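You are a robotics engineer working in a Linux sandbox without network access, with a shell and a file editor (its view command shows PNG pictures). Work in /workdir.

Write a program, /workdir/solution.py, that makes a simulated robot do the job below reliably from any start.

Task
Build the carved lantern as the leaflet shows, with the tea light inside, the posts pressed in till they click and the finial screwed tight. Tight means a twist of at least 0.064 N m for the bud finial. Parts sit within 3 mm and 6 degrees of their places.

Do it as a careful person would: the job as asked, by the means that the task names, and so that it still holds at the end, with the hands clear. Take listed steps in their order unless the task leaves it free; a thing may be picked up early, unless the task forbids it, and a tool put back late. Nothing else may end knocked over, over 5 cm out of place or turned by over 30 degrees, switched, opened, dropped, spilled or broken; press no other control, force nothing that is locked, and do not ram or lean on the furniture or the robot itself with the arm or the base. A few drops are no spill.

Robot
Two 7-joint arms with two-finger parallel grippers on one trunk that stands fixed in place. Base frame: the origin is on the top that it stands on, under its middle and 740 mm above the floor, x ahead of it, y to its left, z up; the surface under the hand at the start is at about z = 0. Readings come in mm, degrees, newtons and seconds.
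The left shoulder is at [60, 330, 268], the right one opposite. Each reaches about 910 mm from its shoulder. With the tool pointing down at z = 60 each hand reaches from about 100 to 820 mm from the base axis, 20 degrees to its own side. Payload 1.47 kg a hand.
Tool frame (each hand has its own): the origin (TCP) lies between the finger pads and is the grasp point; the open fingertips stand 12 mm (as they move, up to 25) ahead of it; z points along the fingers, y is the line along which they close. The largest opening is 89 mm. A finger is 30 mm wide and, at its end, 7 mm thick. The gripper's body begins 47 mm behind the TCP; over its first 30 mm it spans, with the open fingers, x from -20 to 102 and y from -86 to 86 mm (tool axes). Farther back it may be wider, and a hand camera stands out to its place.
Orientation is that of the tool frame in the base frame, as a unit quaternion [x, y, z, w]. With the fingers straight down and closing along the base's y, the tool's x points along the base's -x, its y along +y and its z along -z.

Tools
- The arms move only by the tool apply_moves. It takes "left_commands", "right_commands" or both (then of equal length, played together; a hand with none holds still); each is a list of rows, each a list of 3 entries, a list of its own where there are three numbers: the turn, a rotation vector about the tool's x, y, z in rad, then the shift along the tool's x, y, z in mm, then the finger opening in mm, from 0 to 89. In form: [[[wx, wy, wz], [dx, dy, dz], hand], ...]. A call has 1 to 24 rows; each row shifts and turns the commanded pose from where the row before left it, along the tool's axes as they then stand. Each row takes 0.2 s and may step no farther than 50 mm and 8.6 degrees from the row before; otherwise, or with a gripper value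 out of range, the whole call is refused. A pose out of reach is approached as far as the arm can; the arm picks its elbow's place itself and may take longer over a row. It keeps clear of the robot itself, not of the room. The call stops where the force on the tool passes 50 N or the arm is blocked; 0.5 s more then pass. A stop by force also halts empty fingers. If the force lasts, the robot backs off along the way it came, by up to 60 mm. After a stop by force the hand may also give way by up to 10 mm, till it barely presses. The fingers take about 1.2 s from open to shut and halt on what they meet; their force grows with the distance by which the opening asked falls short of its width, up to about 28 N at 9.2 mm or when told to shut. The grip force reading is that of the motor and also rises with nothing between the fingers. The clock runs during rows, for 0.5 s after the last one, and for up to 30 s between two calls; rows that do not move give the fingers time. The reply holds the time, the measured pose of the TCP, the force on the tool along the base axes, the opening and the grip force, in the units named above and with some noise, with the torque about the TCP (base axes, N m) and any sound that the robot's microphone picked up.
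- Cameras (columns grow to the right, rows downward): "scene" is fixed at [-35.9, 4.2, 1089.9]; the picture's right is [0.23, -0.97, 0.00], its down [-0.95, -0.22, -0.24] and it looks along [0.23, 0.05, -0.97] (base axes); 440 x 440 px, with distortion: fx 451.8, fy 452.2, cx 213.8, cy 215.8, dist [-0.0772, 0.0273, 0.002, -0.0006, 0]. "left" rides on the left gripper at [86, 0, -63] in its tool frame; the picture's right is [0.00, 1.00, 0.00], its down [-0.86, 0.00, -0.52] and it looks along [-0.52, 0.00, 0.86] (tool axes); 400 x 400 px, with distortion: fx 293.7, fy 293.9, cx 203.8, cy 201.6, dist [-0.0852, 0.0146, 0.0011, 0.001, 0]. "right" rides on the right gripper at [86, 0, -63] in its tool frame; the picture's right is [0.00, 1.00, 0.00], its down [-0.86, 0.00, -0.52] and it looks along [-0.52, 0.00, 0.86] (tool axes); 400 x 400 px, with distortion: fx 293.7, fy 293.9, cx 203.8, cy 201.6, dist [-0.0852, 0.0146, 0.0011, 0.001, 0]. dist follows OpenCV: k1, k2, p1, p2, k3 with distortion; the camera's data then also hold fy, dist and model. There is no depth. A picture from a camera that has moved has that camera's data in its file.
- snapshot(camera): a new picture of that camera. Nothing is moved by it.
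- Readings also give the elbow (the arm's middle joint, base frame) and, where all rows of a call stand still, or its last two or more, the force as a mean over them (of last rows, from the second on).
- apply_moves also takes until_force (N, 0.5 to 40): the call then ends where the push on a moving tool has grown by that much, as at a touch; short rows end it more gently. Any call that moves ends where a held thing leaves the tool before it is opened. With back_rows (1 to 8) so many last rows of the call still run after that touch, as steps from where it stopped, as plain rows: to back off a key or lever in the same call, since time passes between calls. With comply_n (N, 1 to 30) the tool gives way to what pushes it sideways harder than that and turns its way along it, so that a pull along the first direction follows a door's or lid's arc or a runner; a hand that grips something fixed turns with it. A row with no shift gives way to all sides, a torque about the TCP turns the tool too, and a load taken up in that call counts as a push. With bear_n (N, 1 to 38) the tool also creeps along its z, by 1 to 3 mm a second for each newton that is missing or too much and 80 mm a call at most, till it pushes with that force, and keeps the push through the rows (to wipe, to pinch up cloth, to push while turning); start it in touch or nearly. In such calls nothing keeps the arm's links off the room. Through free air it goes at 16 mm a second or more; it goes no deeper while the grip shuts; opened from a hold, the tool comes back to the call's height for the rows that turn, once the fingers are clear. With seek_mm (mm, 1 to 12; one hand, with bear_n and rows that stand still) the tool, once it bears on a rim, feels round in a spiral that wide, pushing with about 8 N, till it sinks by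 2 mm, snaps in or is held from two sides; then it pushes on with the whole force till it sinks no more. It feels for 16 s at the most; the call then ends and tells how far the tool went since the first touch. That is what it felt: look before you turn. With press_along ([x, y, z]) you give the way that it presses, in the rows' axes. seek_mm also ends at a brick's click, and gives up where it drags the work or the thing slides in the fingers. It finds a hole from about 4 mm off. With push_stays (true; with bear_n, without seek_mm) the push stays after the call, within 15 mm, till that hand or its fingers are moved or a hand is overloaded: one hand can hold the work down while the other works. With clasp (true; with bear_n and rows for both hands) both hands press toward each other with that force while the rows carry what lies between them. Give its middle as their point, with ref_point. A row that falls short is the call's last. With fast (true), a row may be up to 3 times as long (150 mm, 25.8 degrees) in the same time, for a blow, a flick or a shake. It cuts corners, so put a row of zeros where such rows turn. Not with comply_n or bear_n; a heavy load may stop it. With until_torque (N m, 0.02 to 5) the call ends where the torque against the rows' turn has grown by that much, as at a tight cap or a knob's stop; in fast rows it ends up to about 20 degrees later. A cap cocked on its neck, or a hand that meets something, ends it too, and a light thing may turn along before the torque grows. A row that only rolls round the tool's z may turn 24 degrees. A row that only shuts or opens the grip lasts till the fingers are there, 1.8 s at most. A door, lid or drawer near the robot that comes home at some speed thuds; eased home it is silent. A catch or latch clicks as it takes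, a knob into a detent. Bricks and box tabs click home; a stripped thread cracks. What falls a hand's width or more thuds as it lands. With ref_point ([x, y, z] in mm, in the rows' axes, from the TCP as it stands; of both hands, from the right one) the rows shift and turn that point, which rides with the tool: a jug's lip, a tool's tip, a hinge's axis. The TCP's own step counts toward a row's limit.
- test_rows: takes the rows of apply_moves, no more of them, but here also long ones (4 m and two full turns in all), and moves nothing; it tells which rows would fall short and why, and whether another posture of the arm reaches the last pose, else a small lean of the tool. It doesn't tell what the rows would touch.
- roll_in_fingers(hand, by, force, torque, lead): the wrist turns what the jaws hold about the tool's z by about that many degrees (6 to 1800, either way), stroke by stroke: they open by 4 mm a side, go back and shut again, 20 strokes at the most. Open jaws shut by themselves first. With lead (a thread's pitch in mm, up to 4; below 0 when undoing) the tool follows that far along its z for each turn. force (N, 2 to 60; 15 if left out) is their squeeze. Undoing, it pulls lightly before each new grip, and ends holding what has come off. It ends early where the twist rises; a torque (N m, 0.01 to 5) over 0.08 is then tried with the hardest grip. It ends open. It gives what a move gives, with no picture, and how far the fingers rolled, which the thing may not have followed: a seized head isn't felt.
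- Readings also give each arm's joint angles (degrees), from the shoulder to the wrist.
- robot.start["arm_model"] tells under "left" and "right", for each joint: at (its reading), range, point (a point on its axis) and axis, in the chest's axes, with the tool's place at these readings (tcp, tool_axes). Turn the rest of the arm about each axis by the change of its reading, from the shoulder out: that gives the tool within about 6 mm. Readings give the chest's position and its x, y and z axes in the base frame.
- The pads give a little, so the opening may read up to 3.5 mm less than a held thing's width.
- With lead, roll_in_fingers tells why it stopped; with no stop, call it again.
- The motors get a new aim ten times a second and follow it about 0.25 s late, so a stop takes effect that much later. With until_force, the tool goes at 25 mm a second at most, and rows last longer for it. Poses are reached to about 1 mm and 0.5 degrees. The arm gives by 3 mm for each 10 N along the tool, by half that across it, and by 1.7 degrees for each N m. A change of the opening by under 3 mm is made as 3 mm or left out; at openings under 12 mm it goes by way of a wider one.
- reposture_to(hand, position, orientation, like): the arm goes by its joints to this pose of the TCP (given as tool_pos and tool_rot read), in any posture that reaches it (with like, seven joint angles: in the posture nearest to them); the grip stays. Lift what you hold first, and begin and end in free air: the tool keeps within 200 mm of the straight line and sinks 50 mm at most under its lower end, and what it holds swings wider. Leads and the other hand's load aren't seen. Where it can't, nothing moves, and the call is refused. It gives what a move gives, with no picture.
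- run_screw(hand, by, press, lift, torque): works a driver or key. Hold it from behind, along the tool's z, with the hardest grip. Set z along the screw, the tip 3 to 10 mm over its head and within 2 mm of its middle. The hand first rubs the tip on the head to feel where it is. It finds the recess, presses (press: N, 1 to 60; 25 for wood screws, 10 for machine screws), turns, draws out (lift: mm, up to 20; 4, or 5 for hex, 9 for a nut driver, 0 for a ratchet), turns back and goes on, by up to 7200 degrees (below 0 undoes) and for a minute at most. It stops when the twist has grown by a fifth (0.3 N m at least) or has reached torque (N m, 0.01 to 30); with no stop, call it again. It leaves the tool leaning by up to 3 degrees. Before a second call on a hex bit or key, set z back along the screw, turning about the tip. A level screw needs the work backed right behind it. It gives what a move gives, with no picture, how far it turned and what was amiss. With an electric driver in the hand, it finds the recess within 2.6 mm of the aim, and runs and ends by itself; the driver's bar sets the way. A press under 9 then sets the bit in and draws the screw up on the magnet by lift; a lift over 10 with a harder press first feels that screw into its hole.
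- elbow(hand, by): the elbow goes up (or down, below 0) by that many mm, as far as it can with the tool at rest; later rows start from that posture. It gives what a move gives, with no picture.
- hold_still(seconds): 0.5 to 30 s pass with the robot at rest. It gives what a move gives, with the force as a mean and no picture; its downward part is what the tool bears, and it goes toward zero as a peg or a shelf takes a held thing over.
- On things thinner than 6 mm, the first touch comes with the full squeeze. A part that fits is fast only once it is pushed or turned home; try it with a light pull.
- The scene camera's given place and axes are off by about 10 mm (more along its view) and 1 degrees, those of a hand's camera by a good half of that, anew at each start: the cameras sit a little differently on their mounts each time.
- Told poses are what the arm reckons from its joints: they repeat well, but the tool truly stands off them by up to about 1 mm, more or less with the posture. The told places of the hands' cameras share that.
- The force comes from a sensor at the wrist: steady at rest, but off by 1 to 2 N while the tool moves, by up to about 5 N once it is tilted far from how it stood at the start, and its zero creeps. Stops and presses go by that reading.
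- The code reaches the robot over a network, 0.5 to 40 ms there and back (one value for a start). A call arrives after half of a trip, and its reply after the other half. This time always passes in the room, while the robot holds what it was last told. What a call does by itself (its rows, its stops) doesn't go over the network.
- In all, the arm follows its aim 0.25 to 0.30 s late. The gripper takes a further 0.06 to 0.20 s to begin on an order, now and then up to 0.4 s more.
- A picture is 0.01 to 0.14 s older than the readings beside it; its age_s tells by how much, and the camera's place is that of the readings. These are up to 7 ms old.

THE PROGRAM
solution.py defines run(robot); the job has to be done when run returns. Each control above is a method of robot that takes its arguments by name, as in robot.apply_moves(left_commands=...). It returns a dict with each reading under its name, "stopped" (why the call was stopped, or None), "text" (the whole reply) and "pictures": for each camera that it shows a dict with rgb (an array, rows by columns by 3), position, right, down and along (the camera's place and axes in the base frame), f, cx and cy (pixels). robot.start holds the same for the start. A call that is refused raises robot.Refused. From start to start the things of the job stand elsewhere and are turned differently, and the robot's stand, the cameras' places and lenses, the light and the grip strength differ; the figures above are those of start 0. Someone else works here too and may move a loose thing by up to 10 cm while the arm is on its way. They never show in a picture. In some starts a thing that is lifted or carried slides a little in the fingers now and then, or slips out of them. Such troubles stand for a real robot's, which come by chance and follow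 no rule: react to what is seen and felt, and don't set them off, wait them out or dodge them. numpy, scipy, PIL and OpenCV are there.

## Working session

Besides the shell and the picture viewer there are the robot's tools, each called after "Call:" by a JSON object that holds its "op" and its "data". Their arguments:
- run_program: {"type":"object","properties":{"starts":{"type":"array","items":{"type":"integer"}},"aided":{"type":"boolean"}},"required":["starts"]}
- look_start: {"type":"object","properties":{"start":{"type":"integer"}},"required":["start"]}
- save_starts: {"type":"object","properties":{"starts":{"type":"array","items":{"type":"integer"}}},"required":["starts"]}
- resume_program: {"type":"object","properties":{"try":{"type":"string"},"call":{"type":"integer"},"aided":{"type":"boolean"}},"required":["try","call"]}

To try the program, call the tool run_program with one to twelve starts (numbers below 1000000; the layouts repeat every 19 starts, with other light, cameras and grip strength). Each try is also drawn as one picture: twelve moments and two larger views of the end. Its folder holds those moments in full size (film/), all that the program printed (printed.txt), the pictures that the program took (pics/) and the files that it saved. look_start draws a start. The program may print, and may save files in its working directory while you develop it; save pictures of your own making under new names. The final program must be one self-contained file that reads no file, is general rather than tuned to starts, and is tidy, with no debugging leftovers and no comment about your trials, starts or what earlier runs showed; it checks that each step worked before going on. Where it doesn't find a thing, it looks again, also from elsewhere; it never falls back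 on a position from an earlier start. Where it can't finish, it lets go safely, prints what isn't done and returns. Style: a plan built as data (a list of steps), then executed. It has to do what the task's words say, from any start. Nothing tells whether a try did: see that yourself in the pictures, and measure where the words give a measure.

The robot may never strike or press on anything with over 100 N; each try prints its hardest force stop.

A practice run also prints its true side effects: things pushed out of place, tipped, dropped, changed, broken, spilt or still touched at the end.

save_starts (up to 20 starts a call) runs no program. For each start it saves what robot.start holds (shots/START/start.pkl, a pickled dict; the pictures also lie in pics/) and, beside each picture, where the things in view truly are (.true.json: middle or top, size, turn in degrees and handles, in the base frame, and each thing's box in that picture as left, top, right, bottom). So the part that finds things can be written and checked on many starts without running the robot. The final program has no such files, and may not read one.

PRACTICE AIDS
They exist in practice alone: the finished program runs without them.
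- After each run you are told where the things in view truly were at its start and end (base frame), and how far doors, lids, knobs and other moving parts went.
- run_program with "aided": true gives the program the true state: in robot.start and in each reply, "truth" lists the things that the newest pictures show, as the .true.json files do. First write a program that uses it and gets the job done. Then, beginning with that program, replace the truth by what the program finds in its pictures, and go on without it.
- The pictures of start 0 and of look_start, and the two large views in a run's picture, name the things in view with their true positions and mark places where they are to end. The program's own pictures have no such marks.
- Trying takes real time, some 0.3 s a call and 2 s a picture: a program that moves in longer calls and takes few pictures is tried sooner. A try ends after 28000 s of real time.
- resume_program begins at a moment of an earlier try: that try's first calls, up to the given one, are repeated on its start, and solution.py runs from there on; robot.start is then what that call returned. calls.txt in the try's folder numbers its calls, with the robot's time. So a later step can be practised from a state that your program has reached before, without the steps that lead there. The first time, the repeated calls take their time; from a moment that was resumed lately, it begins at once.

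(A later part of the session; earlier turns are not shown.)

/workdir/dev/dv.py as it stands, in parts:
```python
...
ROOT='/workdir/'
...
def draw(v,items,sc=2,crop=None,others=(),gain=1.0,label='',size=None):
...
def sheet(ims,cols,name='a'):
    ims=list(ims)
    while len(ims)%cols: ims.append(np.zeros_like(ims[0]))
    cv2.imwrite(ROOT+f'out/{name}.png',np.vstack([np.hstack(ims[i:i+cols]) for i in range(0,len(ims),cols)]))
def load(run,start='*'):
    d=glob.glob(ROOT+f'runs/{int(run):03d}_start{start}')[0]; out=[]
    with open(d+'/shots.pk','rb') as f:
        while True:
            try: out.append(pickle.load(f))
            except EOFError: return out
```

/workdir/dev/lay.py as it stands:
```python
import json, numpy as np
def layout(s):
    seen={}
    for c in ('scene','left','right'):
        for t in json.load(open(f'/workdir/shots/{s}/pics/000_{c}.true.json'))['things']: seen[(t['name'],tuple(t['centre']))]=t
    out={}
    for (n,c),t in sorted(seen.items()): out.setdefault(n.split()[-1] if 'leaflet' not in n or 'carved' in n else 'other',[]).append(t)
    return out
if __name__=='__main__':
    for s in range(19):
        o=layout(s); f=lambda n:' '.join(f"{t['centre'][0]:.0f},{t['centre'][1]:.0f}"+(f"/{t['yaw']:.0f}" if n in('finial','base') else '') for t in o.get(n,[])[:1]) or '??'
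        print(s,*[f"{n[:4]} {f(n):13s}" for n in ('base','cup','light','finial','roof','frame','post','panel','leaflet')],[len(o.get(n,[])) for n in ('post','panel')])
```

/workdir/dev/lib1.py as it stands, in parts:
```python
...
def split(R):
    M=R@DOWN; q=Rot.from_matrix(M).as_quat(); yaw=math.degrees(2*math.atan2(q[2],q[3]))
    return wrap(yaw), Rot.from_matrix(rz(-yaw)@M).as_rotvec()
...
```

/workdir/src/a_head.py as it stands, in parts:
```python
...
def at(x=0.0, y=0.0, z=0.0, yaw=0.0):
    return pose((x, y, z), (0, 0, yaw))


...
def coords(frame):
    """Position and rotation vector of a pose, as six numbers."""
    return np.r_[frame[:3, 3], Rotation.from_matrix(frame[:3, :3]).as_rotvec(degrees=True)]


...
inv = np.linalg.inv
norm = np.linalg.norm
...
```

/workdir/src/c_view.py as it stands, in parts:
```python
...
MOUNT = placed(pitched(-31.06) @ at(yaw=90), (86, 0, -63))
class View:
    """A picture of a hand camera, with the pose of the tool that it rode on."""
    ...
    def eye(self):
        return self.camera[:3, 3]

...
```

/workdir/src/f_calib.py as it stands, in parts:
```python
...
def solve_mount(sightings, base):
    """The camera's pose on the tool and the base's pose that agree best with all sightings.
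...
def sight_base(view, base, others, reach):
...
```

View /workdir/out/a.png

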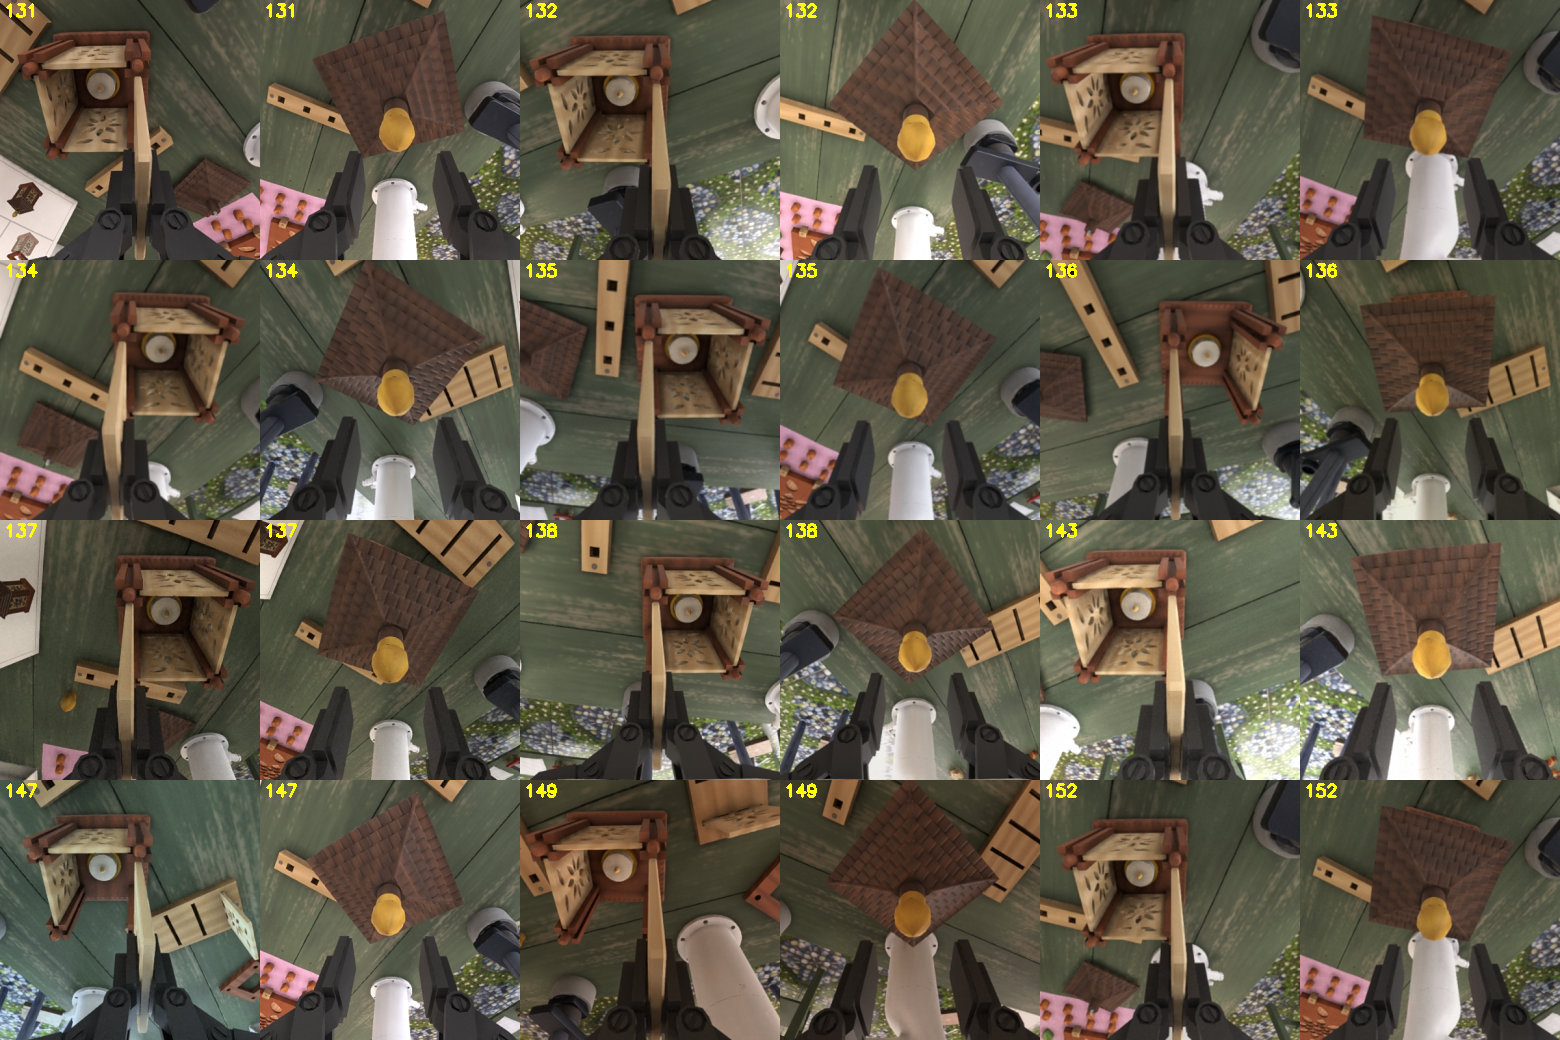

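Call:
{"op": "run_program", "data": {"starts": [5001,5002,5003,5004,5005,5006,5007,5008,5009,5010,5011,5012]}}

```text
start 5001: the program ran to its end; ended at 1212 s after 738 calls; force stops 0; side effects: none; picture: runs/036_start5001/film.png
truly, at the start (base frame, mm): lantern base middle [309.0, -1.0, 13.0], turned -74.0 degrees; brass candle cup middle [357.0, 315.0, 9.0], turned -135.0 degrees; battery tea light middle [438.0, -24.0, 19.0], turned -123.0 degrees; pierced panel middle [231.0, -140.0, 57.0], turned -90.0 degrees; pierced panel middle [283.0, -140.0, 57.0], turned -90.0 degrees; pierced panel middle [335.0, -140.0, 57.0], turned -90.0 degrees; pierced panel middle [387.0, -140.0, 57.0], turned -90.0 degrees; top frame middle [362.0, -316.0, 7.0], turned -122.0 degrees; lantern roof middle [217.0, 291.0, 39.0], turned -100.0 degrees; grooved post middle [231.0, 160.0, 74.0], turned -90.0 degrees; grooved post middle [283.0, 160.0, 74.0], turned -90.0 degrees; grooved post middle [335.0, 160.0, 74.0], turned -90.0 degrees; grooved post middle [387.0, 160.0, 74.0], turned -90.0 degrees; bud finial middle [437.0, 109.0, 15.0], turned 62.0 degrees; carved lantern leaflet middle [585.0, -62.0, 133.0], turned -90.0 degrees
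truly, at the end (base frame, mm): lantern base middle [309.0, -1.0, 13.0], turned -74.0 degrees; brass candle cup middle [309.0, -1.0, 29.0], turned 166.0 degrees; battery tea light middle [309.0, -1.0, 49.0], turned -32.0 degrees; pierced panel middle [295.0, 43.0, 79.0], turned 16.0 degrees; pierced panel middle [289.0, -139.0, 57.0], turned -90.0 degrees; pierced panel middle [320.0, -45.0, 79.0], turned -164.0 degrees; pierced panel middle [265.0, -14.0, 79.0], turned 106.0 degrees; top frame middle [362.0, -316.0, 7.0], turned -122.0 degrees; lantern roof middle [217.0, 291.0, 39.0], turned -100.0 degrees; grooved post middle [365.0, -33.0, 78.0], turned -164.0 degrees; grooved post middle [277.0, -58.0, 78.0], turned -164.0 degrees; grooved post middle [252.0, 30.0, 78.0], turned -164.0 degrees; grooved post middle [340.0, 56.0, 78.0], turned -74.0 degrees; bud finial middle [419.0, 240.0, 23.0], turned 60.0 degrees; hip piece middle [-8.0, -772.0, 12.0], turned -96.0 degrees; upper tail piece middle [-13.0, -660.0, 12.0], turned -85.0 degrees
Trying again to slide the fourth panel into its grooves: the panel slipped out of the fingers.
Trying again to slide the fourth panel into its grooves: there is no way to carry the panel.
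Trying again to slide the fourth panel into its grooves: there is no way to carry the panel.
Trying again to slide the fourth panel into its grooves: there is no way to carry the panel.
Trying again to slide the fourth panel into its grooves: there is no way to carry the panel.
Trying again to slide the fourth panel into its grooves: there is no way to carry the panel.
Trying again to slide the fourth panel into its grooves: there is no way to carry the panel.
Stopped: there is no way to carry the panel. Not done: slide the fourth panel into its grooves; see that the fourth panel is right down; put the top frame on the posts; put the roof on the frame; screw the finial on; twist the finial tight.

start 5002: the program ran to its end; ended at 1076 s after 579 calls; force stops 0; side effects: none; picture: runs/036_start5002/film.png
truly, at the start (base frame, mm): lantern base middle [228.0, -28.0, 13.0], turned 10.0 degrees; brass candle cup middle [453.0, -9.0, 9.0], turned 43.0 degrees; battery tea light middle [180.0, -179.0, 19.0], turned -76.0 degrees; pierced panel middle [281.0, -190.0, 57.0], turned -90.0 degrees; pierced panel middle [333.0, -190.0, 57.0], turned -90.0 degrees; pierced panel middle [385.0, -190.0, 57.0], turned -90.0 degrees; pierced panel middle [437.0, -190.0, 57.0], turned -90.0 degrees; top frame middle [221.0, -362.0, 7.0], turned -114.0 degrees; lantern roof middle [362.0, 250.0, 39.0], turned 63.0 degrees; grooved post middle [281.0, 110.0, 74.0], turned -90.0 degrees; grooved post middle [333.0, 110.0, 74.0], turned -90.0 degrees; grooved post middle [385.0, 110.0, 74.0], turned -90.0 degrees; grooved post middle [437.0, 110.0, 74.0], turned -90.0 degrees; bud finial middle [361.0, -66.0, 15.0], turned -17.0 degrees; carved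 lantern leaflet middle [614.0, -19.0, 133.0], turned -89.0 degrees
truly, at the end (base frame, mm): lantern base middle [228.0, -28.0, 13.0], turned 10.0 degrees; pierced panel middle [235.0, -74.0, 79.0], turned 10.0 degrees; pierced panel middle [182.0, -37.0, 79.0], turned -80.0 degrees; lantern roof middle [227.0, -28.0, 179.0], turned 9.0 degrees; grooved post middle [174.0, 9.0, 78.0], turned -170.0 degrees; grooved post middle [281.0, -66.0, 78.0], turned -170.0 degrees; grooved post middle [190.0, -82.0, 78.0], turned -170.0 degrees; bud finial middle [227.0, -28.0, 229.0], turned 134.0 degrees
The lantern is built.

start 5003: the program ran to its end; ended at 1286 s after 667 calls; force stops 0; side effects: none; picture: runs/036_start5003/film.png
truly, at the start (base frame, mm): lantern base middle [272.0, 19.0, 13.0], turned -125.0 degrees; brass candle cup middle [416.0, 43.0, 9.0], turned 78.0 degrees; battery tea light middle [451.0, -68.0, 19.0], turned -179.0 degrees; pierced panel middle [231.0, -140.0, 57.0], turned -90.0 degrees; pierced panel middle [283.0, -140.0, 57.0], turned -90.0 degrees; pierced panel middle [335.0, -140.0, 57.0], turned -90.0 degrees; pierced panel middle [387.0, -140.0, 57.0], turned -90.0 degrees; top frame middle [432.0, -294.0, 7.0], turned -85.0 degrees; lantern roof middle [254.0, 347.0, 39.0], turned 53.0 degrees; grooved post middle [231.0, 160.0, 74.0], turned -90.0 degrees; grooved post middle [283.0, 160.0, 74.0], turned -90.0 degrees; grooved post middle [335.0, 160.0, 74.0], turned -90.0 degrees; grooved post middle [387.0, 160.0, 74.0], turned -90.0 degrees; bud finial middle [119.0, 94.0, 15.0], turned 137.0 degrees; carved lantern leaflet middle [583.0, 20.0, 133.0], turned -90.0 degrees; round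 petal middle [354.0, 488.0, 10.0], turned -89.0 degrees
truly, at the end (base frame, mm): lantern base middle [272.0, 18.0, 13.0], turned -125.0 degrees; pierced panel middle [235.0, 44.0, 79.0], turned -125.0 degrees; lantern roof middle [273.0, 19.0, 179.0], turned 53.0 degrees; grooved post middle [261.0, 83.0, 78.0], turned -125.0 degrees; grooved post middle [208.0, 7.0, 78.0], turned -125.0 degrees; bud finial middle [273.0, 19.0, 229.0], turned -17.0 degrees; hip piece middle [-8.0, -772.0, 12.0], turned -96.0 degrees; upper tail piece middle [-13.0, -660.0, 12.0], turned -85.0 degrees; chest piece middle [-15.0, -892.0, 12.0], turned -82.0 degrees
Trying again to get the finial ready: the finial slipped out of the fingers.
Trying again to get the finial ready: the finial is not where it was.
The lantern is built.

start 5004: the program ran to its end; ended at 1213 s after 629 calls; force stops 0; side effects: none; picture: runs/036_start5004/film.png
truly, at the start (base frame, mm): lantern base middle [244.0, 18.0, 13.0], turned -91.0 degrees; brass candle cup middle [411.0, 61.0, 9.0], turned 94.0 degrees; battery tea light middle [433.0, -9.0, 19.0], turned 100.0 degrees; pierced panel middle [231.0, -140.0, 57.0], turned -90.0 degrees; pierced panel middle [283.0, -140.0, 57.0], turned -90.0 degrees; pierced panel middle [335.0, -140.0, 57.0], turned -90.0 degrees; pierced panel middle [387.0, -140.0, 57.0], turned -90.0 degrees; top frame middle [272.0, -317.0, 7.0], turned 17.0 degrees; lantern roof middle [277.0, 316.0, 39.0], turned 139.0 degrees; grooved post middle [231.0, 160.0, 74.0], turned -90.0 degrees; grooved post middle [283.0, 160.0, 74.0], turned -90.0 degrees; grooved post middle [335.0, 160.0, 74.0], turned -90.0 degrees; grooved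 post middle [387.0, 160.0, 74.0], turned -90.0 degrees; bud finial middle [433.0, 254.0, 15.0], turned -38.0 degrees; carved lantern leaflet middle [583.0, 20.0, 133.0], turned -90.0 degrees; round petal middle [419.0, 488.0, 10.0], turned 89.0 degrees
truly, at the end (base frame, mm): lantern base middle [244.0, 18.0, 13.0], turned -92.0 degrees; brass candle cup middle [245.0, 18.0, 29.0], turned 77.0 degrees; battery tea light middle [245.0, 18.0, 49.0], turned -172.0 degrees; pierced panel middle [290.0, 16.0, 79.0], turned -92.0 degrees; pierced panel middle [198.0, 20.0, 79.0], turned -92.0 degrees; pierced panel middle [242.0, -28.0, 79.0], turned 178.0 degrees; top frame middle [244.0, 18.0, 141.0], turned -2.0 degrees; lantern roof middle [244.0, 18.0, 179.0], turned 86.0 degrees; grooved post middle [288.0, -30.0, 78.0], turned -92.0 degrees; grooved post middle [292.0, 62.0, 78.0], turned -92.0 degrees; grooved post middle [200.0, 66.0, 78.0], turned 178.0 degrees; grooved post middle [196.0, -26.0, 78.0], turned 178.0 degrees; bud finial middle [244.0, 18.0, 229.0], turned -38.0 degrees; hip piece middle [-8.0, -772.0, 12.0], turned -96.0 degrees; upper tail piece middle [-13.0, -660.0, 12.0], turned -85.0 degrees; chest piece middle [-15.0, -892.0, 12.0], turned -82.0 degrees
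Trying again to get the finial ready: the finial is not where it was.
The lantern is built.

start 5005: the program ran to its end; ended at 1069 s after 581 calls; force stops 0; side effects: none; picture: runs/036_start5005/film.png
truly, at the start (base frame, mm): lantern base middle [239.0, -116.0, 13.0], turned 148.0 degrees; brass candle cup middle [426.0, 95.0, 9.0], turned 119.0 degrees; battery tea light middle [340.0, -456.0, 19.0], turned -144.0 degrees; pierced panel middle [281.0, -290.0, 57.0], turned -90.0 degrees; pierced panel middle [333.0, -290.0, 57.0], turned -90.0 degrees; pierced panel middle [385.0, -290.0, 57.0], turned -90.0 degrees; pierced panel middle [437.0, -290.0, 57.0], turned -90.0 degrees; top frame middle [198.0, -440.0, 7.0], turned -26.0 degrees; lantern roof middle [249.0, 174.0, 39.0], turned -74.0 degrees; grooved post middle [281.0, 10.0, 74.0], turned -90.0 degrees; grooved post middle [333.0, 10.0, 74.0], turned -90.0 degrees; grooved post middle [385.0, 10.0, 74.0], turned -90.0 degrees; grooved post middle [437.0, 10.0, 74.0], turned -90.0 degrees; bud finial middle [431.0, 217.0, 15.0], turned 12.0 degrees; carved lantern leaflet middle [633.0, -130.0, 133.0], turned -90.0 degrees; round petal middle [404.0, 338.0, 10.0], turned -89.0 degrees
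truly, at the end (base frame, mm): lantern base middle [236.0, -114.0, 13.0], turned 149.0 degrees; brass candle cup middle [236.0, -114.0, 29.0], turned -2.0 degrees; battery tea light middle [237.0, -113.0, 49.0], turned -71.0 degrees; pierced panel middle [212.0, -154.0, 79.0], turned -31.0 degrees; pierced panel middle [260.0, -75.0, 79.0], turned 149.0 degrees; pierced panel middle [276.0, -138.0, 79.0], turned -121.0 degrees; pierced panel middle [197.0, -90.0, 79.0], turned -121.0 degrees; lantern roof middle [236.0, -114.0, 179.0], turned -123.0 degrees; grooved post middle [220.0, -51.0, 78.0], turned -32.0 degrees; grooved post middle [299.0, -98.0, 78.0], turned -121.0 degrees; grooved post middle [173.0, -130.0, 78.0], turned 149.0 degrees; grooved post middle [252.0, -177.0, 78.0], turned -121.0 degrees; bud finial middle [236.0, -114.0, 229.0], turned 93.0 degrees
The lantern is built.

start 5006: the program ran to its end; ended at 1108 s after 593 calls; force stops 0; side effects: none; picture: runs/036_start5006/film.png
truly, at the start (base frame, mm): lantern base middle [294.0, 63.0, 13.0], turned -89.0 degrees; brass candle cup middle [130.0, -80.0, 9.0], turned 52.0 degrees; battery tea light middle [406.0, 49.0, 19.0], turned 75.0 degrees; pierced panel middle [231.0, -140.0, 57.0], turned -90.0 degrees; pierced panel middle [283.0, -140.0, 57.0], turned -90.0 degrees; pierced panel middle [335.0, -140.0, 57.0], turned -90.0 degrees; pierced panel middle [387.0, -140.0, 57.0], turned -90.0 degrees; top frame middle [372.0, -333.0, 7.0], turned -131.0 degrees; lantern roof middle [345.0, 331.0, 39.0], turned -47.0 degrees; grooved post middle [231.0, 160.0, 74.0], turned -90.0 degrees; grooved post middle [283.0, 160.0, 74.0], turned -90.0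 degrees; grooved post middle [335.0, 160.0, 74.0], turned -90.0 degrees; grooved post middle [387.0, 160.0, 74.0], turned -90.0 degrees; bud finial middle [166.0, 2.0, 15.0], turned 95.0 degrees; carved lantern leaflet middle [573.0, -37.0, 133.0], turned -90.0 degrees; round petal middle [289.0, 548.0, 10.0], turned 101.0 degrees
truly, at the end (base frame, mm): lantern base middle [292.0, 67.0, 13.0], turned -91.0 degrees; pierced panel middle [293.0, 113.0, 79.0], turned -1.0 degrees; pierced panel middle [246.0, 68.0, 79.0], turned -91.0 degrees; lantern roof middle [292.0, 67.0, 179.0], turned -93.0 degrees; grooved post middle [247.0, 114.0, 78.0], turned 179.0 degrees; grooved post middle [339.0, 112.0, 78.0], turned -91.0 degrees; grooved post middle [245.0, 22.0, 78.0], turned 179.0 degrees; bud finial middle [292.0, 67.0, 229.0], turned -18.0 degrees; hip piece middle [-8.0, -772.0, 12.0], turned -96.0 degrees; upper tail piece middle [-13.0, -660.0, 12.0], turned -85.0 degrees; chest piece middle [-15.0, -892.0, 12.0], turned -82.0 degrees
The lantern is built.

start 5007: the program ran to its end; ended at 2036 s after 1048 calls; force stops 0; side effects: none; picture: runs/036_start5007/film.png
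truly, at the start (base frame, mm): lantern base middle [228.0, -11.0, 13.0], turned 65.0 degrees; brass candle cup middle [548.0, 266.0, 9.0], turned -142.0 degrees; battery tea light middle [386.0, -358.0, 19.0], turned 150.0 degrees; pierced panel middle [281.0, -190.0, 57.0], turned -90.0 degrees; pierced panel middle [333.0, -190.0, 57.0], turned -90.0 degrees; pierced panel middle [385.0, -190.0, 57.0], turned -90.0 degrees; pierced panel middle [437.0, -190.0, 57.0], turned -90.0 degrees; top frame middle [196.0, -359.0, 7.0], turned -11.0 degrees; lantern roof middle [229.0, 303.0, 39.0], turned -122.0 degrees; grooved post middle [281.0, 110.0, 74.0], turned -90.0 degrees; grooved post middle [333.0, 110.0, 74.0], turned -90.0 degrees; grooved post middle [385.0, 110.0, 74.0], turned -90.0 degrees; grooved post middle [437.0, 110.0, 74.0], turned -90.0 degrees; bud finial middle [448.0, -83.0, 15.0], turned -20.0 degrees; carved lantern leaflet middle [630.0, 5.0, 133.0], turned -89.0 degrees; round petal middle [404.0, 438.0, 10.0], turned -89.0 degrees
truly, at the end (base frame, mm): lantern base middle [228.0, -12.0, 13.0], turned 65.0 degrees; brass candle cup middle [228.0, -11.0, 29.0], turned 105.0 degrees; battery tea light middle [229.0, -12.0, 49.0], turned -142.0 degrees; pierced panel middle [281.0, -190.0, 57.0], turned -90.0 degrees; pierced panel middle [333.0, -190.0, 57.0], turned -90.0 degrees; pierced panel middle [385.0, -190.0, 57.0], turned -90.0 degrees; pierced panel middle [437.0, -190.0, 57.0], turned -90.0 degrees; top frame middle [196.0, -359.0, 7.0], turned -11.0 degrees; lantern roof middle [229.0, 303.0, 39.0], turned -122.0 degrees; grooved post middle [206.0, 50.0, 78.0], turned -115.0 degrees; grooved post middle [289.0,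 11.0, 78.0], turned -115.0 degrees; grooved post middle [250.0, -73.0, 78.0], turned 155.0 degrees; grooved post middle [387.0, 60.0, 68.0], turned -115.0 degrees; bud finial middle [300.0, -511.0, 23.0], turned 15.0 degrees
Trying again to put the cup in the base: the cup is not where it was.
Trying again to put the fourth post in the base: the post slipped out of the fingers.
Trying again to put the fourth post in the base: the post is nowhere to be seen.
Trying again to put the fourth post in the base: the post is nowhere to be seen.
Trying again to put the fourth post in the base: the post is nowhere to be seen.
Trying again to put the fourth post in the base: the post is nowhere to be seen.
Trying again to put the fourth post in the base: the post is nowhere to be seen.
Trying again to put the fourth post in the base: the post is nowhere to be seen.
Stopped: the post is nowhere to be seen. Not done: put the fourth post in the base; press the fourth post till it clicks; slide the first panel into its grooves; see that the first panel is right down; slide the second panel into its grooves; see that the second panel is right down; slide the third panel into its grooves; see that the third panel is right down; slide the fourth panel into its grooves; see that the fourth panel is right down; put the top frame on the posts; put the roof on the frame; screw the finial on; twist the finial tight.

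start 5008: the program ran to its end; ended at 1080 s after 564 calls; force stops 0; side effects: none; picture: runs/036_start5008/film.png
truly, at the start (base frame, mm): lantern base middle [232.0, -10.0, 13.0], turned -178.0 degrees; brass candle cup middle [420.0, -11.0, 9.0], turned 97.0 degrees; battery tea light middle [493.0, 92.0, 19.0], turned 125.0 degrees; pierced panel middle [281.0, -190.0, 57.0], turned -90.0 degrees; pierced panel middle [333.0, -190.0, 57.0], turned -90.0 degrees; pierced panel middle [385.0, -190.0, 57.0], turned -90.0 degrees; pierced panel middle [437.0, -190.0, 57.0], turned -90.0 degrees; top frame middle [383.0, -449.0, 7.0], turned 129.0 degrees; lantern roof middle [274.0, 297.0, 39.0], turned -61.0 degrees; grooved post middle [281.0, 110.0, 74.0], turned -90.0 degrees; grooved post middle [333.0, 110.0, 74.0], turned -90.0 degrees; grooved post middle [385.0, 110.0, 74.0], turned -90.0 degrees; grooved post middle [437.0, 110.0, 74.0], turned -90.0 degrees; bud finial middle [470.0, 189.0, 15.0], turned 28.0 degrees; carved lantern leaflet middle [633.0, -30.0, 133.0], turned -90.0 degrees
truly, at the end (base frame, mm): lantern base middle [233.0, -9.0, 13.0], turned -179.0 degrees; pierced panel middle [187.0, -10.0, 79.0], turned -89.0 degrees; lantern roof middle [233.0, -9.0, 179.0], turned -91.0 degrees; grooved post middle [186.0, 36.0, 78.0], turned -179.0 degrees; grooved post middle [187.0, -56.0, 78.0], turned -179.0 degrees; bud finial middle [233.0, -9.0, 229.0], turned 45.0 degrees
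The lantern is built.

start 5009: the program ran to its end; ended at 1093 s after 565 calls; force stops 0; side effects: none; picture: runs/036_start5009/film.png
truly, at the start (base frame, mm): lantern base middle [248.0, 25.0, 13.0], turned -157.0 degrees; brass candle cup middle [374.0, 225.0, 9.0], turned 157.0 degrees; battery tea light middle [165.0, -151.0, 19.0], turned 159.0 degrees; pierced panel middle [231.0, -140.0, 57.0], turned -90.0 degrees; pierced panel middle [283.0, -140.0, 57.0], turned -90.0 degrees; pierced panel middle [335.0, -140.0, 57.0], turned -90.0 degrees; pierced panel middle [387.0, -140.0, 57.0], turned -90.0 degrees; top frame middle [429.0, -302.0, 7.0], turned 44.0 degrees; lantern roof middle [228.0, 353.0, 39.0], turned 179.0 degrees; grooved post middle [231.0, 160.0, 74.0], turned -90.0 degrees; grooved post middle [283.0, 160.0, 74.0], turned -90.0 degrees; grooved post middle [335.0, 160.0, 74.0], turned -90.0 degrees; grooved post middle [387.0, 160.0, 74.0], turned -90.0 degrees; bud finial middle [447.0, 333.0, 15.0], turned 59.0 degrees; carved lantern leaflet middle [575.0, 47.0, 133.0], turned -92.0 degrees; round petal middle [419.0, 488.0, 10.0], turned 89.0 degrees
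truly, at the end (base frame, mm): lantern base middle [248.0, 25.0, 13.0], turned -157.0 degrees; lantern roof middle [248.0, 24.0, 179.0], turned 23.0 degrees; bud finial middle [248.0, 24.0, 229.0], turned 87.0 degrees; hip piece middle [-8.0, -772.0, 12.0], turned -96.0 degrees; upper tail piece middle [-13.0, -660.0, 12.0], turned -85.0 degrees; chest piece middle [-15.0, -892.0, 12.0], turned -82.0 degrees
The lantern is built.

start 5010: the program ran to its end; ended at 1083 s after 588 calls; force stops 0; side effects: none; picture: runs/036_start5010/film.png
truly, at the start (base frame, mm): lantern base middle [293.0, 79.0, 13.0], turned 92.0 degrees; brass candle cup middle [477.0, 37.0, 9.0], turned 86.0 degrees; battery tea light middle [137.0, 84.0, 19.0], turned 125.0 degrees; pierced panel middle [281.0, -90.0, 57.0], turned -90.0 degrees; pierced panel middle [333.0, -90.0, 57.0], turned -90.0 degrees; pierced panel middle [385.0, -90.0, 57.0], turned -90.0 degrees; pierced panel middle [437.0, -90.0, 57.0], turned -90.0 degrees; top frame middle [392.0, -266.0, 7.0], turned -45.0 degrees; lantern roof middle [254.0, 380.0, 39.0], turned -84.0 degrees; grooved post middle [281.0, 210.0, 74.0], turned -90.0 degrees; grooved post middle [333.0, 210.0, 74.0], turned -90.0 degrees; grooved post middle [385.0, 210.0, 74.0], turned -90.0 degrees; grooved post middle [437.0, 210.0, 74.0], turned -90.0 degrees; bud finial middle [406.0, 71.0, 15.0], turned -73.0 degrees; round petal middle [404.0, 538.0, 10.0], turned -89.0 degrees; round petal middle [469.0, 538.0, 10.0], turned 89.0 degrees
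truly, at the end (base frame, mm): lantern base middle [294.0, 78.0, 13.0], turned 91.0 degrees; pierced panel middle [249.0, 77.0, 79.0], turned -88.0 degrees; lantern roof middle [294.0, 78.0, 179.0], turned 90.0 degrees; grooved post middle [249.0, 31.0, 78.0], turned -179.0 degrees; grooved post middle [247.0, 123.0, 78.0], turned -179.0 degrees; bud finial middle [294.0, 78.0, 229.0], turned -112.0 degrees
Trying again to put the cup in the base: the cup is not where it was.
The lantern is built.

start 5011: the program ran to its end; ended at 1173 s after 605 calls; force stops 0; side effects: none; picture: runs/036_start5011/film.png
truly, at the start (base frame, mm): lantern base middle [290.0, -15.0, 13.0], turned -118.0 degrees; brass candle cup middle [432.0, 55.0, 9.0], turned 161.0 degrees; battery tea light middle [456.0, -40.0, 19.0], turned -98.0 degrees; pierced panel middle [281.0, -190.0, 57.0], turned -90.0 degrees; pierced panel middle [333.0, -190.0, 57.0], turned -90.0 degrees; pierced panel middle [385.0, -190.0, 57.0], turned -90.0 degrees; pierced panel middle [437.0, -190.0, 57.0], turned -90.0 degrees; top frame middle [455.0, -450.0, 7.0], turned -55.0 degrees; lantern roof middle [248.0, 263.0, 39.0], turned -141.0 degrees; grooved post middle [281.0, 110.0, 74.0], turned -90.0 degrees; grooved post middle [333.0, 110.0, 74.0], turned -90.0 degrees; grooved post middle [385.0, 110.0, 74.0], turned -90.0 degrees; grooved post middle [437.0, 110.0, 74.0], turned -90.0 degrees; bud finial middle [444.0, 200.0, 15.0], turned 133.0 degrees; carved lantern leaflet middle [633.0, -30.0, 133.0], turned -90.0 degrees
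truly, at the end (base frame, mm): lantern base middle [290.0, -16.0, 13.0], turned -118.0 degrees; pierced panel middle [250.0, 5.0, 79.0], turned -118.0 degrees; lantern roof middle [290.0, -16.0, 179.0], turned 150.0 degrees; grooved post middle [271.0, 46.0, 78.0], turned 152.0 degrees; grooved post middle [228.0, -35.0, 78.0], turned 152.0 degrees; bud finial middle [290.0, -16.0, 229.0], turned 38.0 degrees
The lantern is built.

start 5012: the program ran to its end; ended at 1096 s after 586 calls; force stops 0; side effects: none; picture: runs/036_start5012/film.png
truly, at the start (base frame, mm): lantern base middle [358.0, 86.0, 13.0], turned -97.0 degrees; brass candle cup middle [134.0, 67.0, 9.0], turned 164.0 degrees; battery tea light middle [453.0, -217.0, 19.0], turned 81.0 degrees; pierced panel middle [281.0, -90.0, 57.0], turned -90.0 degrees; pierced panel middle [333.0, -90.0, 57.0], turned -90.0 degrees; pierced panel middle [385.0, -90.0, 57.0], turned -90.0 degrees; pierced panel middle [437.0, -90.0, 57.0], turned -90.0 degrees; top frame middle [322.0, -298.0, 7.0], turned 164.0 degrees; lantern roof middle [245.0, 408.0, 39.0], turned 67.0 degrees; grooved post middle [281.0, 210.0, 74.0], turned -90.0 degrees; grooved post middle [333.0, 210.0, 74.0], turned -90.0 degrees; grooved post middle [385.0, 210.0, 74.0], turned -90.0 degrees; grooved post middle [437.0, 210.0, 74.0], turned -90.0 degrees; bud finial middle [201.0, 158.0, 15.0], turned 58.0 degrees; round petal middle [404.0, 538.0, 10.0], turned -89.0 degrees; round petal middle [339.0, 538.0, 10.0], turned -81.0 degrees
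truly, at the end (base frame, mm): lantern base middle [361.0, 88.0, 13.0], turned -99.0 degrees; pierced panel middle [315.0, 96.0, 79.0], turned -99.0 degrees; lantern roof middle [361.0, 87.0, 179.0], turned 79.0 degrees; grooved post middle [323.0, 140.0, 78.0], turned -99.0 degrees; grooved post middle [308.0, 50.0, 78.0], turned 170.0 degrees; bud finial middle [361.0, 87.0, 229.0], turned 43.0 degrees
The lantern is built.
```

```bash
cd /workdir
for s in 5001 5007; do echo == $s; ls runs/036_start$s/pics/*.png | sed 's/.*\///' | sort -n | tr '\n' ' ' | cut -c1-3000; echo; done; grep -n "left the\|stop" runs/036_start5001/calls.txt | head; sed -n 1,3p runs/036_start5001/calls.txt; cat dev/dv.py
```

```text
== 5001
000_left.png 000_right.png 000_scene.png 018_left.png 022_left.png 026_left.png 030_left.png 045_right.png 050_right.png 054_right.png 058_right.png 063_right.png 067_right.png 071_right.png 075_right.png 081_right.png 084_right.png 089_right.png 092_right.png 115_left.png 119_left.png 124_left.png 127_left.png 135_left.png 138_left.png 143_left.png 146_left.png 152_left.png 155_left.png 162_left.png 164_left.png 169_left.png 173_left.png 177_left.png 181_left.png 187_left.png 189_left.png 197_left.png 203_left.png 206_left.png 213_left.png 218_left.png 222_left.png 226_left.png 232_left.png 234_left.png 242_left.png 252_left.png 255_left.png 260_left.png 262_left.png 270_left.png 278_left.png 282_left.png 288_left.png 290_left.png 294_left.png 301_left.png 327_right.png 330_right.png 336_right.png 338_right.png 346_right.png 355_right.png 359_right.png 365_right.png 367_right.png 375_right.png 384_right.png 387_right.png 395_right.png 397_right.png 406_right.png 430_left.png 433_left.png 441_left.png 443_left.png 451_left.png 459_left.png 463_left.png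 488_right.png 494_right.png 499_right.png 502_right.png 507_right.png 510_right.png 521_left.png 525_left.png 528_left.png 532_left.png 553_right.png 560_right.png 565_right.png 568_right.png 572_right.png 575_right.png 588_left.png 592_left.png 595_left.png 599_left.png 602_left.png 605_left.png 609_left.png 612_left.png 625_right.png 629_right.png 632_right.png 636_right.png 639_right.png 642_right.png 646_right.png 649_right.png 662_left.png 666_left.png 669_left.png 673_left.png 676_left.png 679_left.png 683_left.png 686_left.png 699_right.png 703_right.png 706_right.png 710_right.png 713_right.png 719_right.png 726_right.png 730_right.png 733_right.png 736_right.png 748_left.png 752_left.png 756_left.png 760_left.png 781_right.png 786_right.png 

== 5007
000_left.png 000_right.png 000_scene.png 019_left.png 024_left.png 028_left.png 031_left.png 047_right.png 051_right.png 055_right.png 060_right.png 065_right.png 069_right.png 073_right.png 077_right.png 083_right.png 086_right.png 091_right.png 094_right.png 116_left.png 123_left.png 127_left.png 131_left.png 136_left.png 140_left.png 144_left.png 147_left.png 157_left.png 162_left.png 165_left.png 170_left.png 177_left.png 180_left.png 188_left.png 190_left.png 197_left.png 219_right.png 222_right.png 228_right.png 231_right.png 235_right.png 239_right.png 245_right.png 248_right.png 255_right.png 261_right.png 279_left.png 283_left.png 288_left.png 290_left.png 294_left.png 301_left.png 309_left.png 312_left.png 318_left.png 320_left.png 324_left.png 329_left.png 338_left.png 341_left.png 348_left.png 350_left.png 358_left.png 367_left.png 370_left.png 380_left.png 383_left.png 387_left.png 391_left.png 394_left.png 398_left.png 401_left.png 413_right.png 418_right.png 421_right.png 425_right.png 431_right.png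 435_right.png 440_right.png 444_right.png 448_right.png 456_left.png 460_left.png 464_left.png 470_left.png 475_left.png 482_left.png 486_left.png 489_left.png 492_left.png 504_right.png 508_right.png 512_right.png 516_right.png 521_right.png 526_right.png 531_right.png 535_right.png 539_right.png 548_left.png 552_left.png 557_left.png 563_left.png 568_left.png 575_left.png 578_left.png 582_left.png 585_left.png 596_right.png 600_right.png 603_right.png 607_right.png 614_right.png 618_right.png 623_right.png 627_right.png 631_right.png 638_left.png 642_left.png 646_left.png 652_left.png 656_left.png 662_left.png 665_left.png 669_left.png 673_left.png 685_right.png 689_right.png 692_right.png 696_right.png 702_right.png 706_right.png 711_right.png 715_right.png 719_right.png 726_left.png 730_left.png 734_left.png 740_left.png 746_left.png 752_left.png 756_left.png 759_left.png 762_left.png 775_right.png 779_right.png 782_right.png 786_right.png 791_right.png 795_right.png 800_right.png 804_right.png 809_right.png 816_left.png 820_left.png 824_left.png 830_left.png 834_left.png 840_left.png 844_left.png 847_left.png 851_left.png 863_right.png 867_right.png 870_right.png 874_right.png 880_right.png 884_right.png 889_right.png 893_right.png 897_right.png 904_left.png 908_left.png 912_left.png 918_left.png 923_left.png 930_left.png 934_left.png 937_left.png 940_left.png 952_right.png 956_right.png 959_right.png 963_right.png 968_right.png 973_right.png 978_right.png 982_right.png 986_right.png 993_left.png 997_left.png 1001_left.png 1007_left.png 1012_left.png 1019_left.png 1023_left.png 1026_left.png 1029_left.png 1041_right.png 1045_right.png 1048_right.png 1052_right.png 1057_right.png 1061_right.png 1066_right.png 1071_right.png 1075_right.png 1085_left.png 1089_left.png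 1093_left.png 1099_left.png 1103_left.png 

1 2.9 s apply_moves
2 5.0 s apply_moves
3 7.2 s apply_moves
import types, sys, glob, pickle, json, os, time
ROOT='/workdir/'
for f in sorted(glob.glob(ROOT+'src/*.py')): exec(compile(open(f).read(),f,'exec'),globals())
np.set_printoptions(precision=2,suppress=True,linewidth=200)
def mkview(p,mount=MOUNT,w=None):
    c=p['cam']; v=View(p,types.SimpleNamespace(tool=pose(p[c+'_tool_pos']),width=p.get(c+'_gripper_width',89) if w is None else w,mount=mount)); v.name=p.get('name',''); return v
def draw(v,items,sc=2,crop=None,others=(),gain=1.0,label='',size=None):
    im=np.clip(v.rgb[:,:,::-1]*gain,0,255).astype(np.uint8); x0=y0=0
    tr=[]
    for shape,T in items:
        e=v.visible(shape,T,others)
        if len(e): px,n=v.traces(e,T); g,c=v.nearest_edges(px,n,1.5); tr.append((px,(np.abs(g)<0.8)&(c>0.08)))
    if crop and tr:
        a=np.vstack([t[0] for t in tr]); c=(a.min(0)+a.max(0))/2; h=int(min(200,(a.max(0)-a.min(0)).max()/2+12))
        x0,y0=np.clip((c-h).astype(int),0,400-2*h); im=im[y0:y0+2*h,x0:x0+2*h]; sc=crop/(2*h)
    im=cv2.resize(im,(crop or int(400*sc),)*2,interpolation=cv2.INTER_CUBIC)
    if crop and not tr: sc=crop/400
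    for px,ok in tr:
        for q,o in zip((px-(x0,y0)+0.5)*sc-0.5,ok): cv2.circle(im,tuple(int(t) for t in np.rint(q)),1,(0,255,0) if o else (255,80,0),-1)
    im=im[::-1,::-1].copy(); cv2.putText(im,label or getattr(v,'name',''),(3,14),0,0.45,(0,255,255),1); return im
def sheet(ims,cols,name='a'):
    ims=list(ims)
    while len(ims)%cols: ims.append(np.zeros_like(ims[0]))
    cv2.imwrite(ROOT+f'out/{name}.png',np.vstack([np.hstack(ims[i:i+cols]) for i in range(0,len(ims),cols)]))
def load(run,start='*'):
    d=glob.glob(ROOT+f'runs/{int(run):03d}_start{start}')[0]; out=[]
    with open(d+'/shots.pk','rb') as f:
        while True:
            try: out.append(pickle.load(f))
            except EOFError: return out
```

View /workdir/runs/036_start5001/film.png

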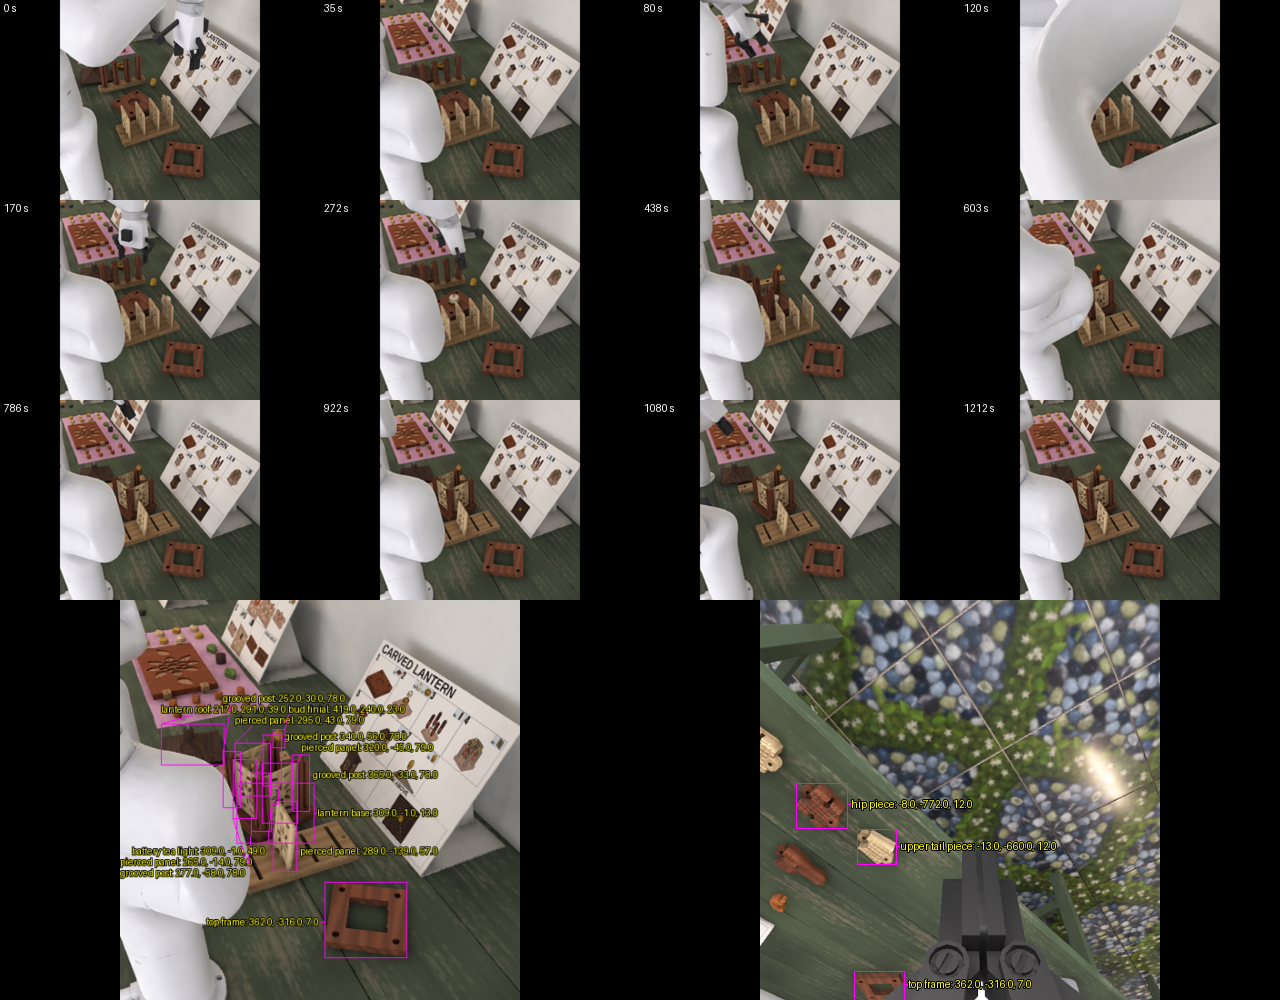

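View /workdir/runs/036_start5007/film.png

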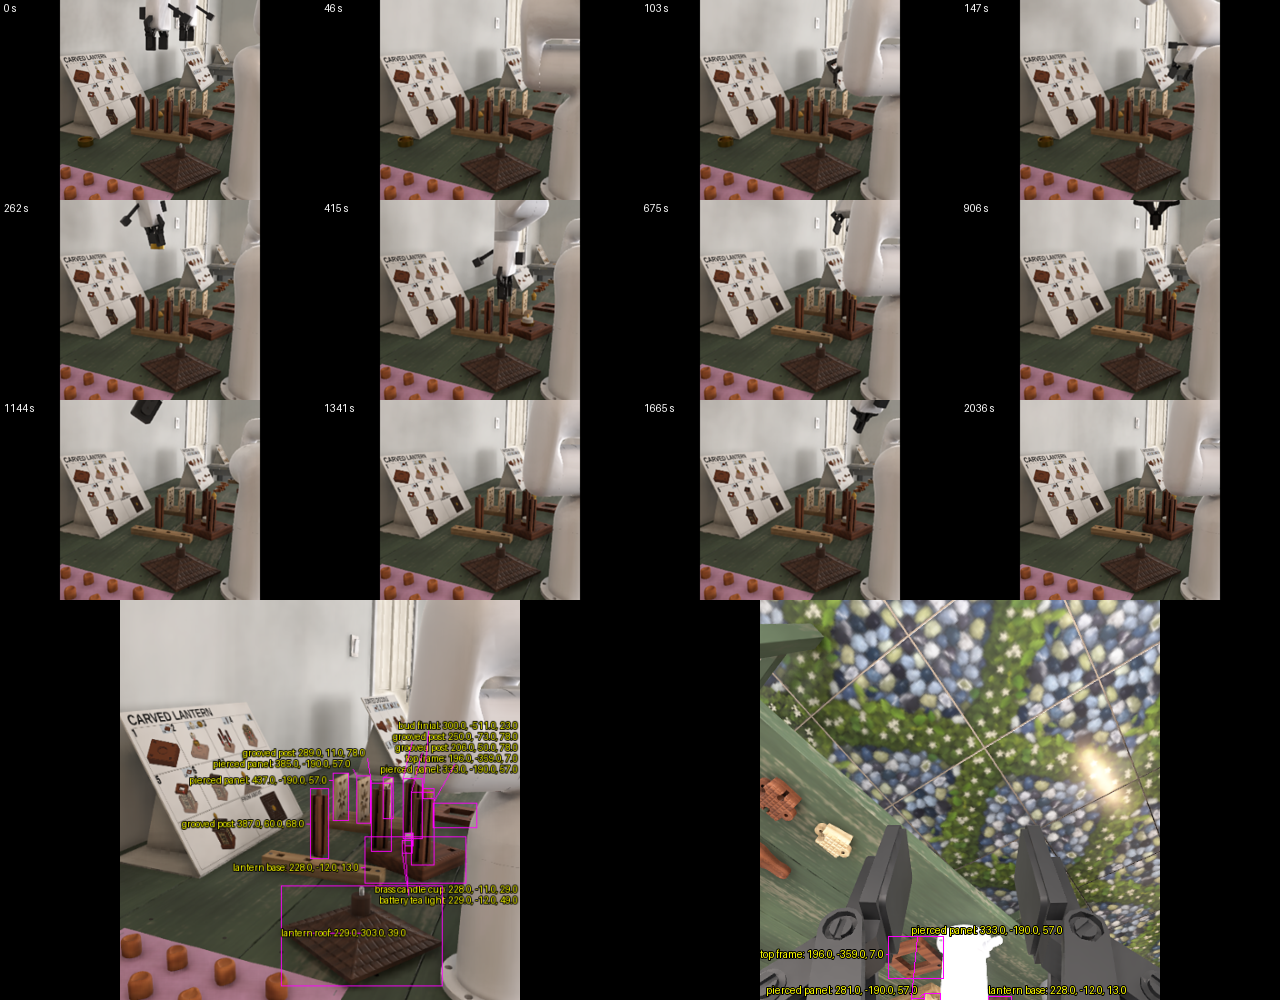

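```bash
cd /workdir/dev; cat > fin.py <<'E'
import os; os.environ['OPENBLAS_NUM_THREADS']='1'
from dv import *
from sim import make
def pics(run,st):
    out={}; hands={s:types.SimpleNamespace(mount=MOUNT,width=0,tool=None) for s in ('left','right')}
    for p in sorted(glob.glob(ROOT+f'runs/{run:03d}_start{st}/pics/*.png')):
        n,c=os.path.basename(p)[:-4].split('_')
        if c=='scene' or int(n)==0: continue
        j=json.load(open(p[:-3]+'json')); j['rgb']=cv2.imread(p)[:,:,::-1]
        told=np.eye(4); told[:3,:3]=np.column_stack([j['right'],j['down'],j['along']]); told[:3,3]=j['position']
        h=hands[c]; h.tool=told@inv(MOUNT); h.width=89 if int(n)<160 else 0; v=View(j,h); v.name=n+c[0]; v.side=c; out[int(n)]=v
    return dict(sorted(out.items())),hands
def calib(V,hands,base):
    import io,contextlib
    for s,h in hands.items():
        S=[]; b=base
        for n,v in V.items():
            if n<160 and v.side==s and 200<norm(v.eye-base[:3,3])<370:
                g=sight_base(v,b,[],8 if len(S)>2 else 20)
                if g: S.append(g); h.mount,b,w=solve_mount(S,b)
        print(s,len(S),coords(inv(MOUNT)@h.mount),coords(b),w)
E
tail -12 sim.py; cat > g1.py <<'E'
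from fin import *
for st,base,ns in ((5001,at(309,-1,0,-74),(451,459,463,488,494,499,502,507)),(5007,at(228,-11,0,65),(358,367,370,380,383,387,391,394))):
    V,H=pics(36,st); calib(V,H,base)
    pickle.dump({s:h.mount for s,h in H.items()},open(f'/tmp/m{st}.pk','wb'))
    sheet([draw(V[n],[],1) for n in ns],4,f's{st}')
cv2.imwrite(ROOT+'out/a.png',np.vstack([cv2.imread(ROOT+f'out/s{st}.png') for st in (5001,5007)]))
E
python3 g1.py; sed -n '420,450p' ../runs/036_start5001/calls.txt | tr '\n' ';'
```

```text
        if abs(q[0]-340)<190 and abs(q[1])<520 and q[1]<ymat-50 and j.room(np.array([[*q,3.]]),j.solids(),99)>55: j.spots.append(q)
    return j
if __name__=='__main__':
    import io,contextlib
    for st in map(int,sys.argv[1:]) if sys.argv[1:] else range(19):
        j=make(st); t0=time.time(); bad=[]
        with contextlib.redirect_stdout(io.StringIO()):
            for step in make_plan(j):
                if os.environ.get('LATE') and 'ready' in step.text: continue
                try: step.action(*step.arguments)
                except Failed as e: j.log.append('FAIL:'+str(e)[-8:])
        print(st,f'{time.time()-t0:.0f}s',' '.join(j.log).replace(' >','>'),flush=True)
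left 8 [ -2.5    5.81 -10.36  -0.15   0.13   0.41] [309.76  -1.62   0.     0.     0.   -73.85] 1.458655386904395
right 8 [-5.43 -1.52 -1.93 -0.59  0.17 -0.18] [308.52  -0.33   0.     0.     0.   -73.78] 0.692856626546407
left 8 [ 0.13 -3.89 -0.9  -0.32 -0.11 -0.06] [228.64 -11.64   0.     0.     0.    64.7 ] 1.119582569730773
right 8 [ 0.07  7.21 -5.67 -0.35  0.13 -0.27] [228.36 -10.21   0.     0.     0.    64.87] 0.8142784983859176
420 677.4 s apply_moves;421 678.6 s apply_moves;422 679.5 s apply_moves;423 682.3 s apply_moves;424 684.5 s apply_moves;425 686.8 s apply_moves;426 688.9 s apply_moves;427 691.1 s apply_moves;428 692.8 s apply_moves;429 693.7 s apply_moves;430 694.5 s apply_moves;431 696.7 s reposture_to;432 699.6 s apply_moves;433 701.7 s apply_moves;434 703.9 s apply_moves;435 706.0 s apply_moves;436 707.5 s elbow;437 709.6 s apply_moves;438 710.9 s elbow;439 712.6 s apply_moves;440 713.6 s apply_moves;441 713.6 s snapshot;442 715.8 s apply_moves;443 717.1 s elbow;444 718.2 s apply_moves;445 719.5 s elbow;446 720.5 s apply_moves;447 720.5 s snapshot;448 736.8 s apply_moves;449 738.5 s elbow;450 739.3 s apply_moves;
```

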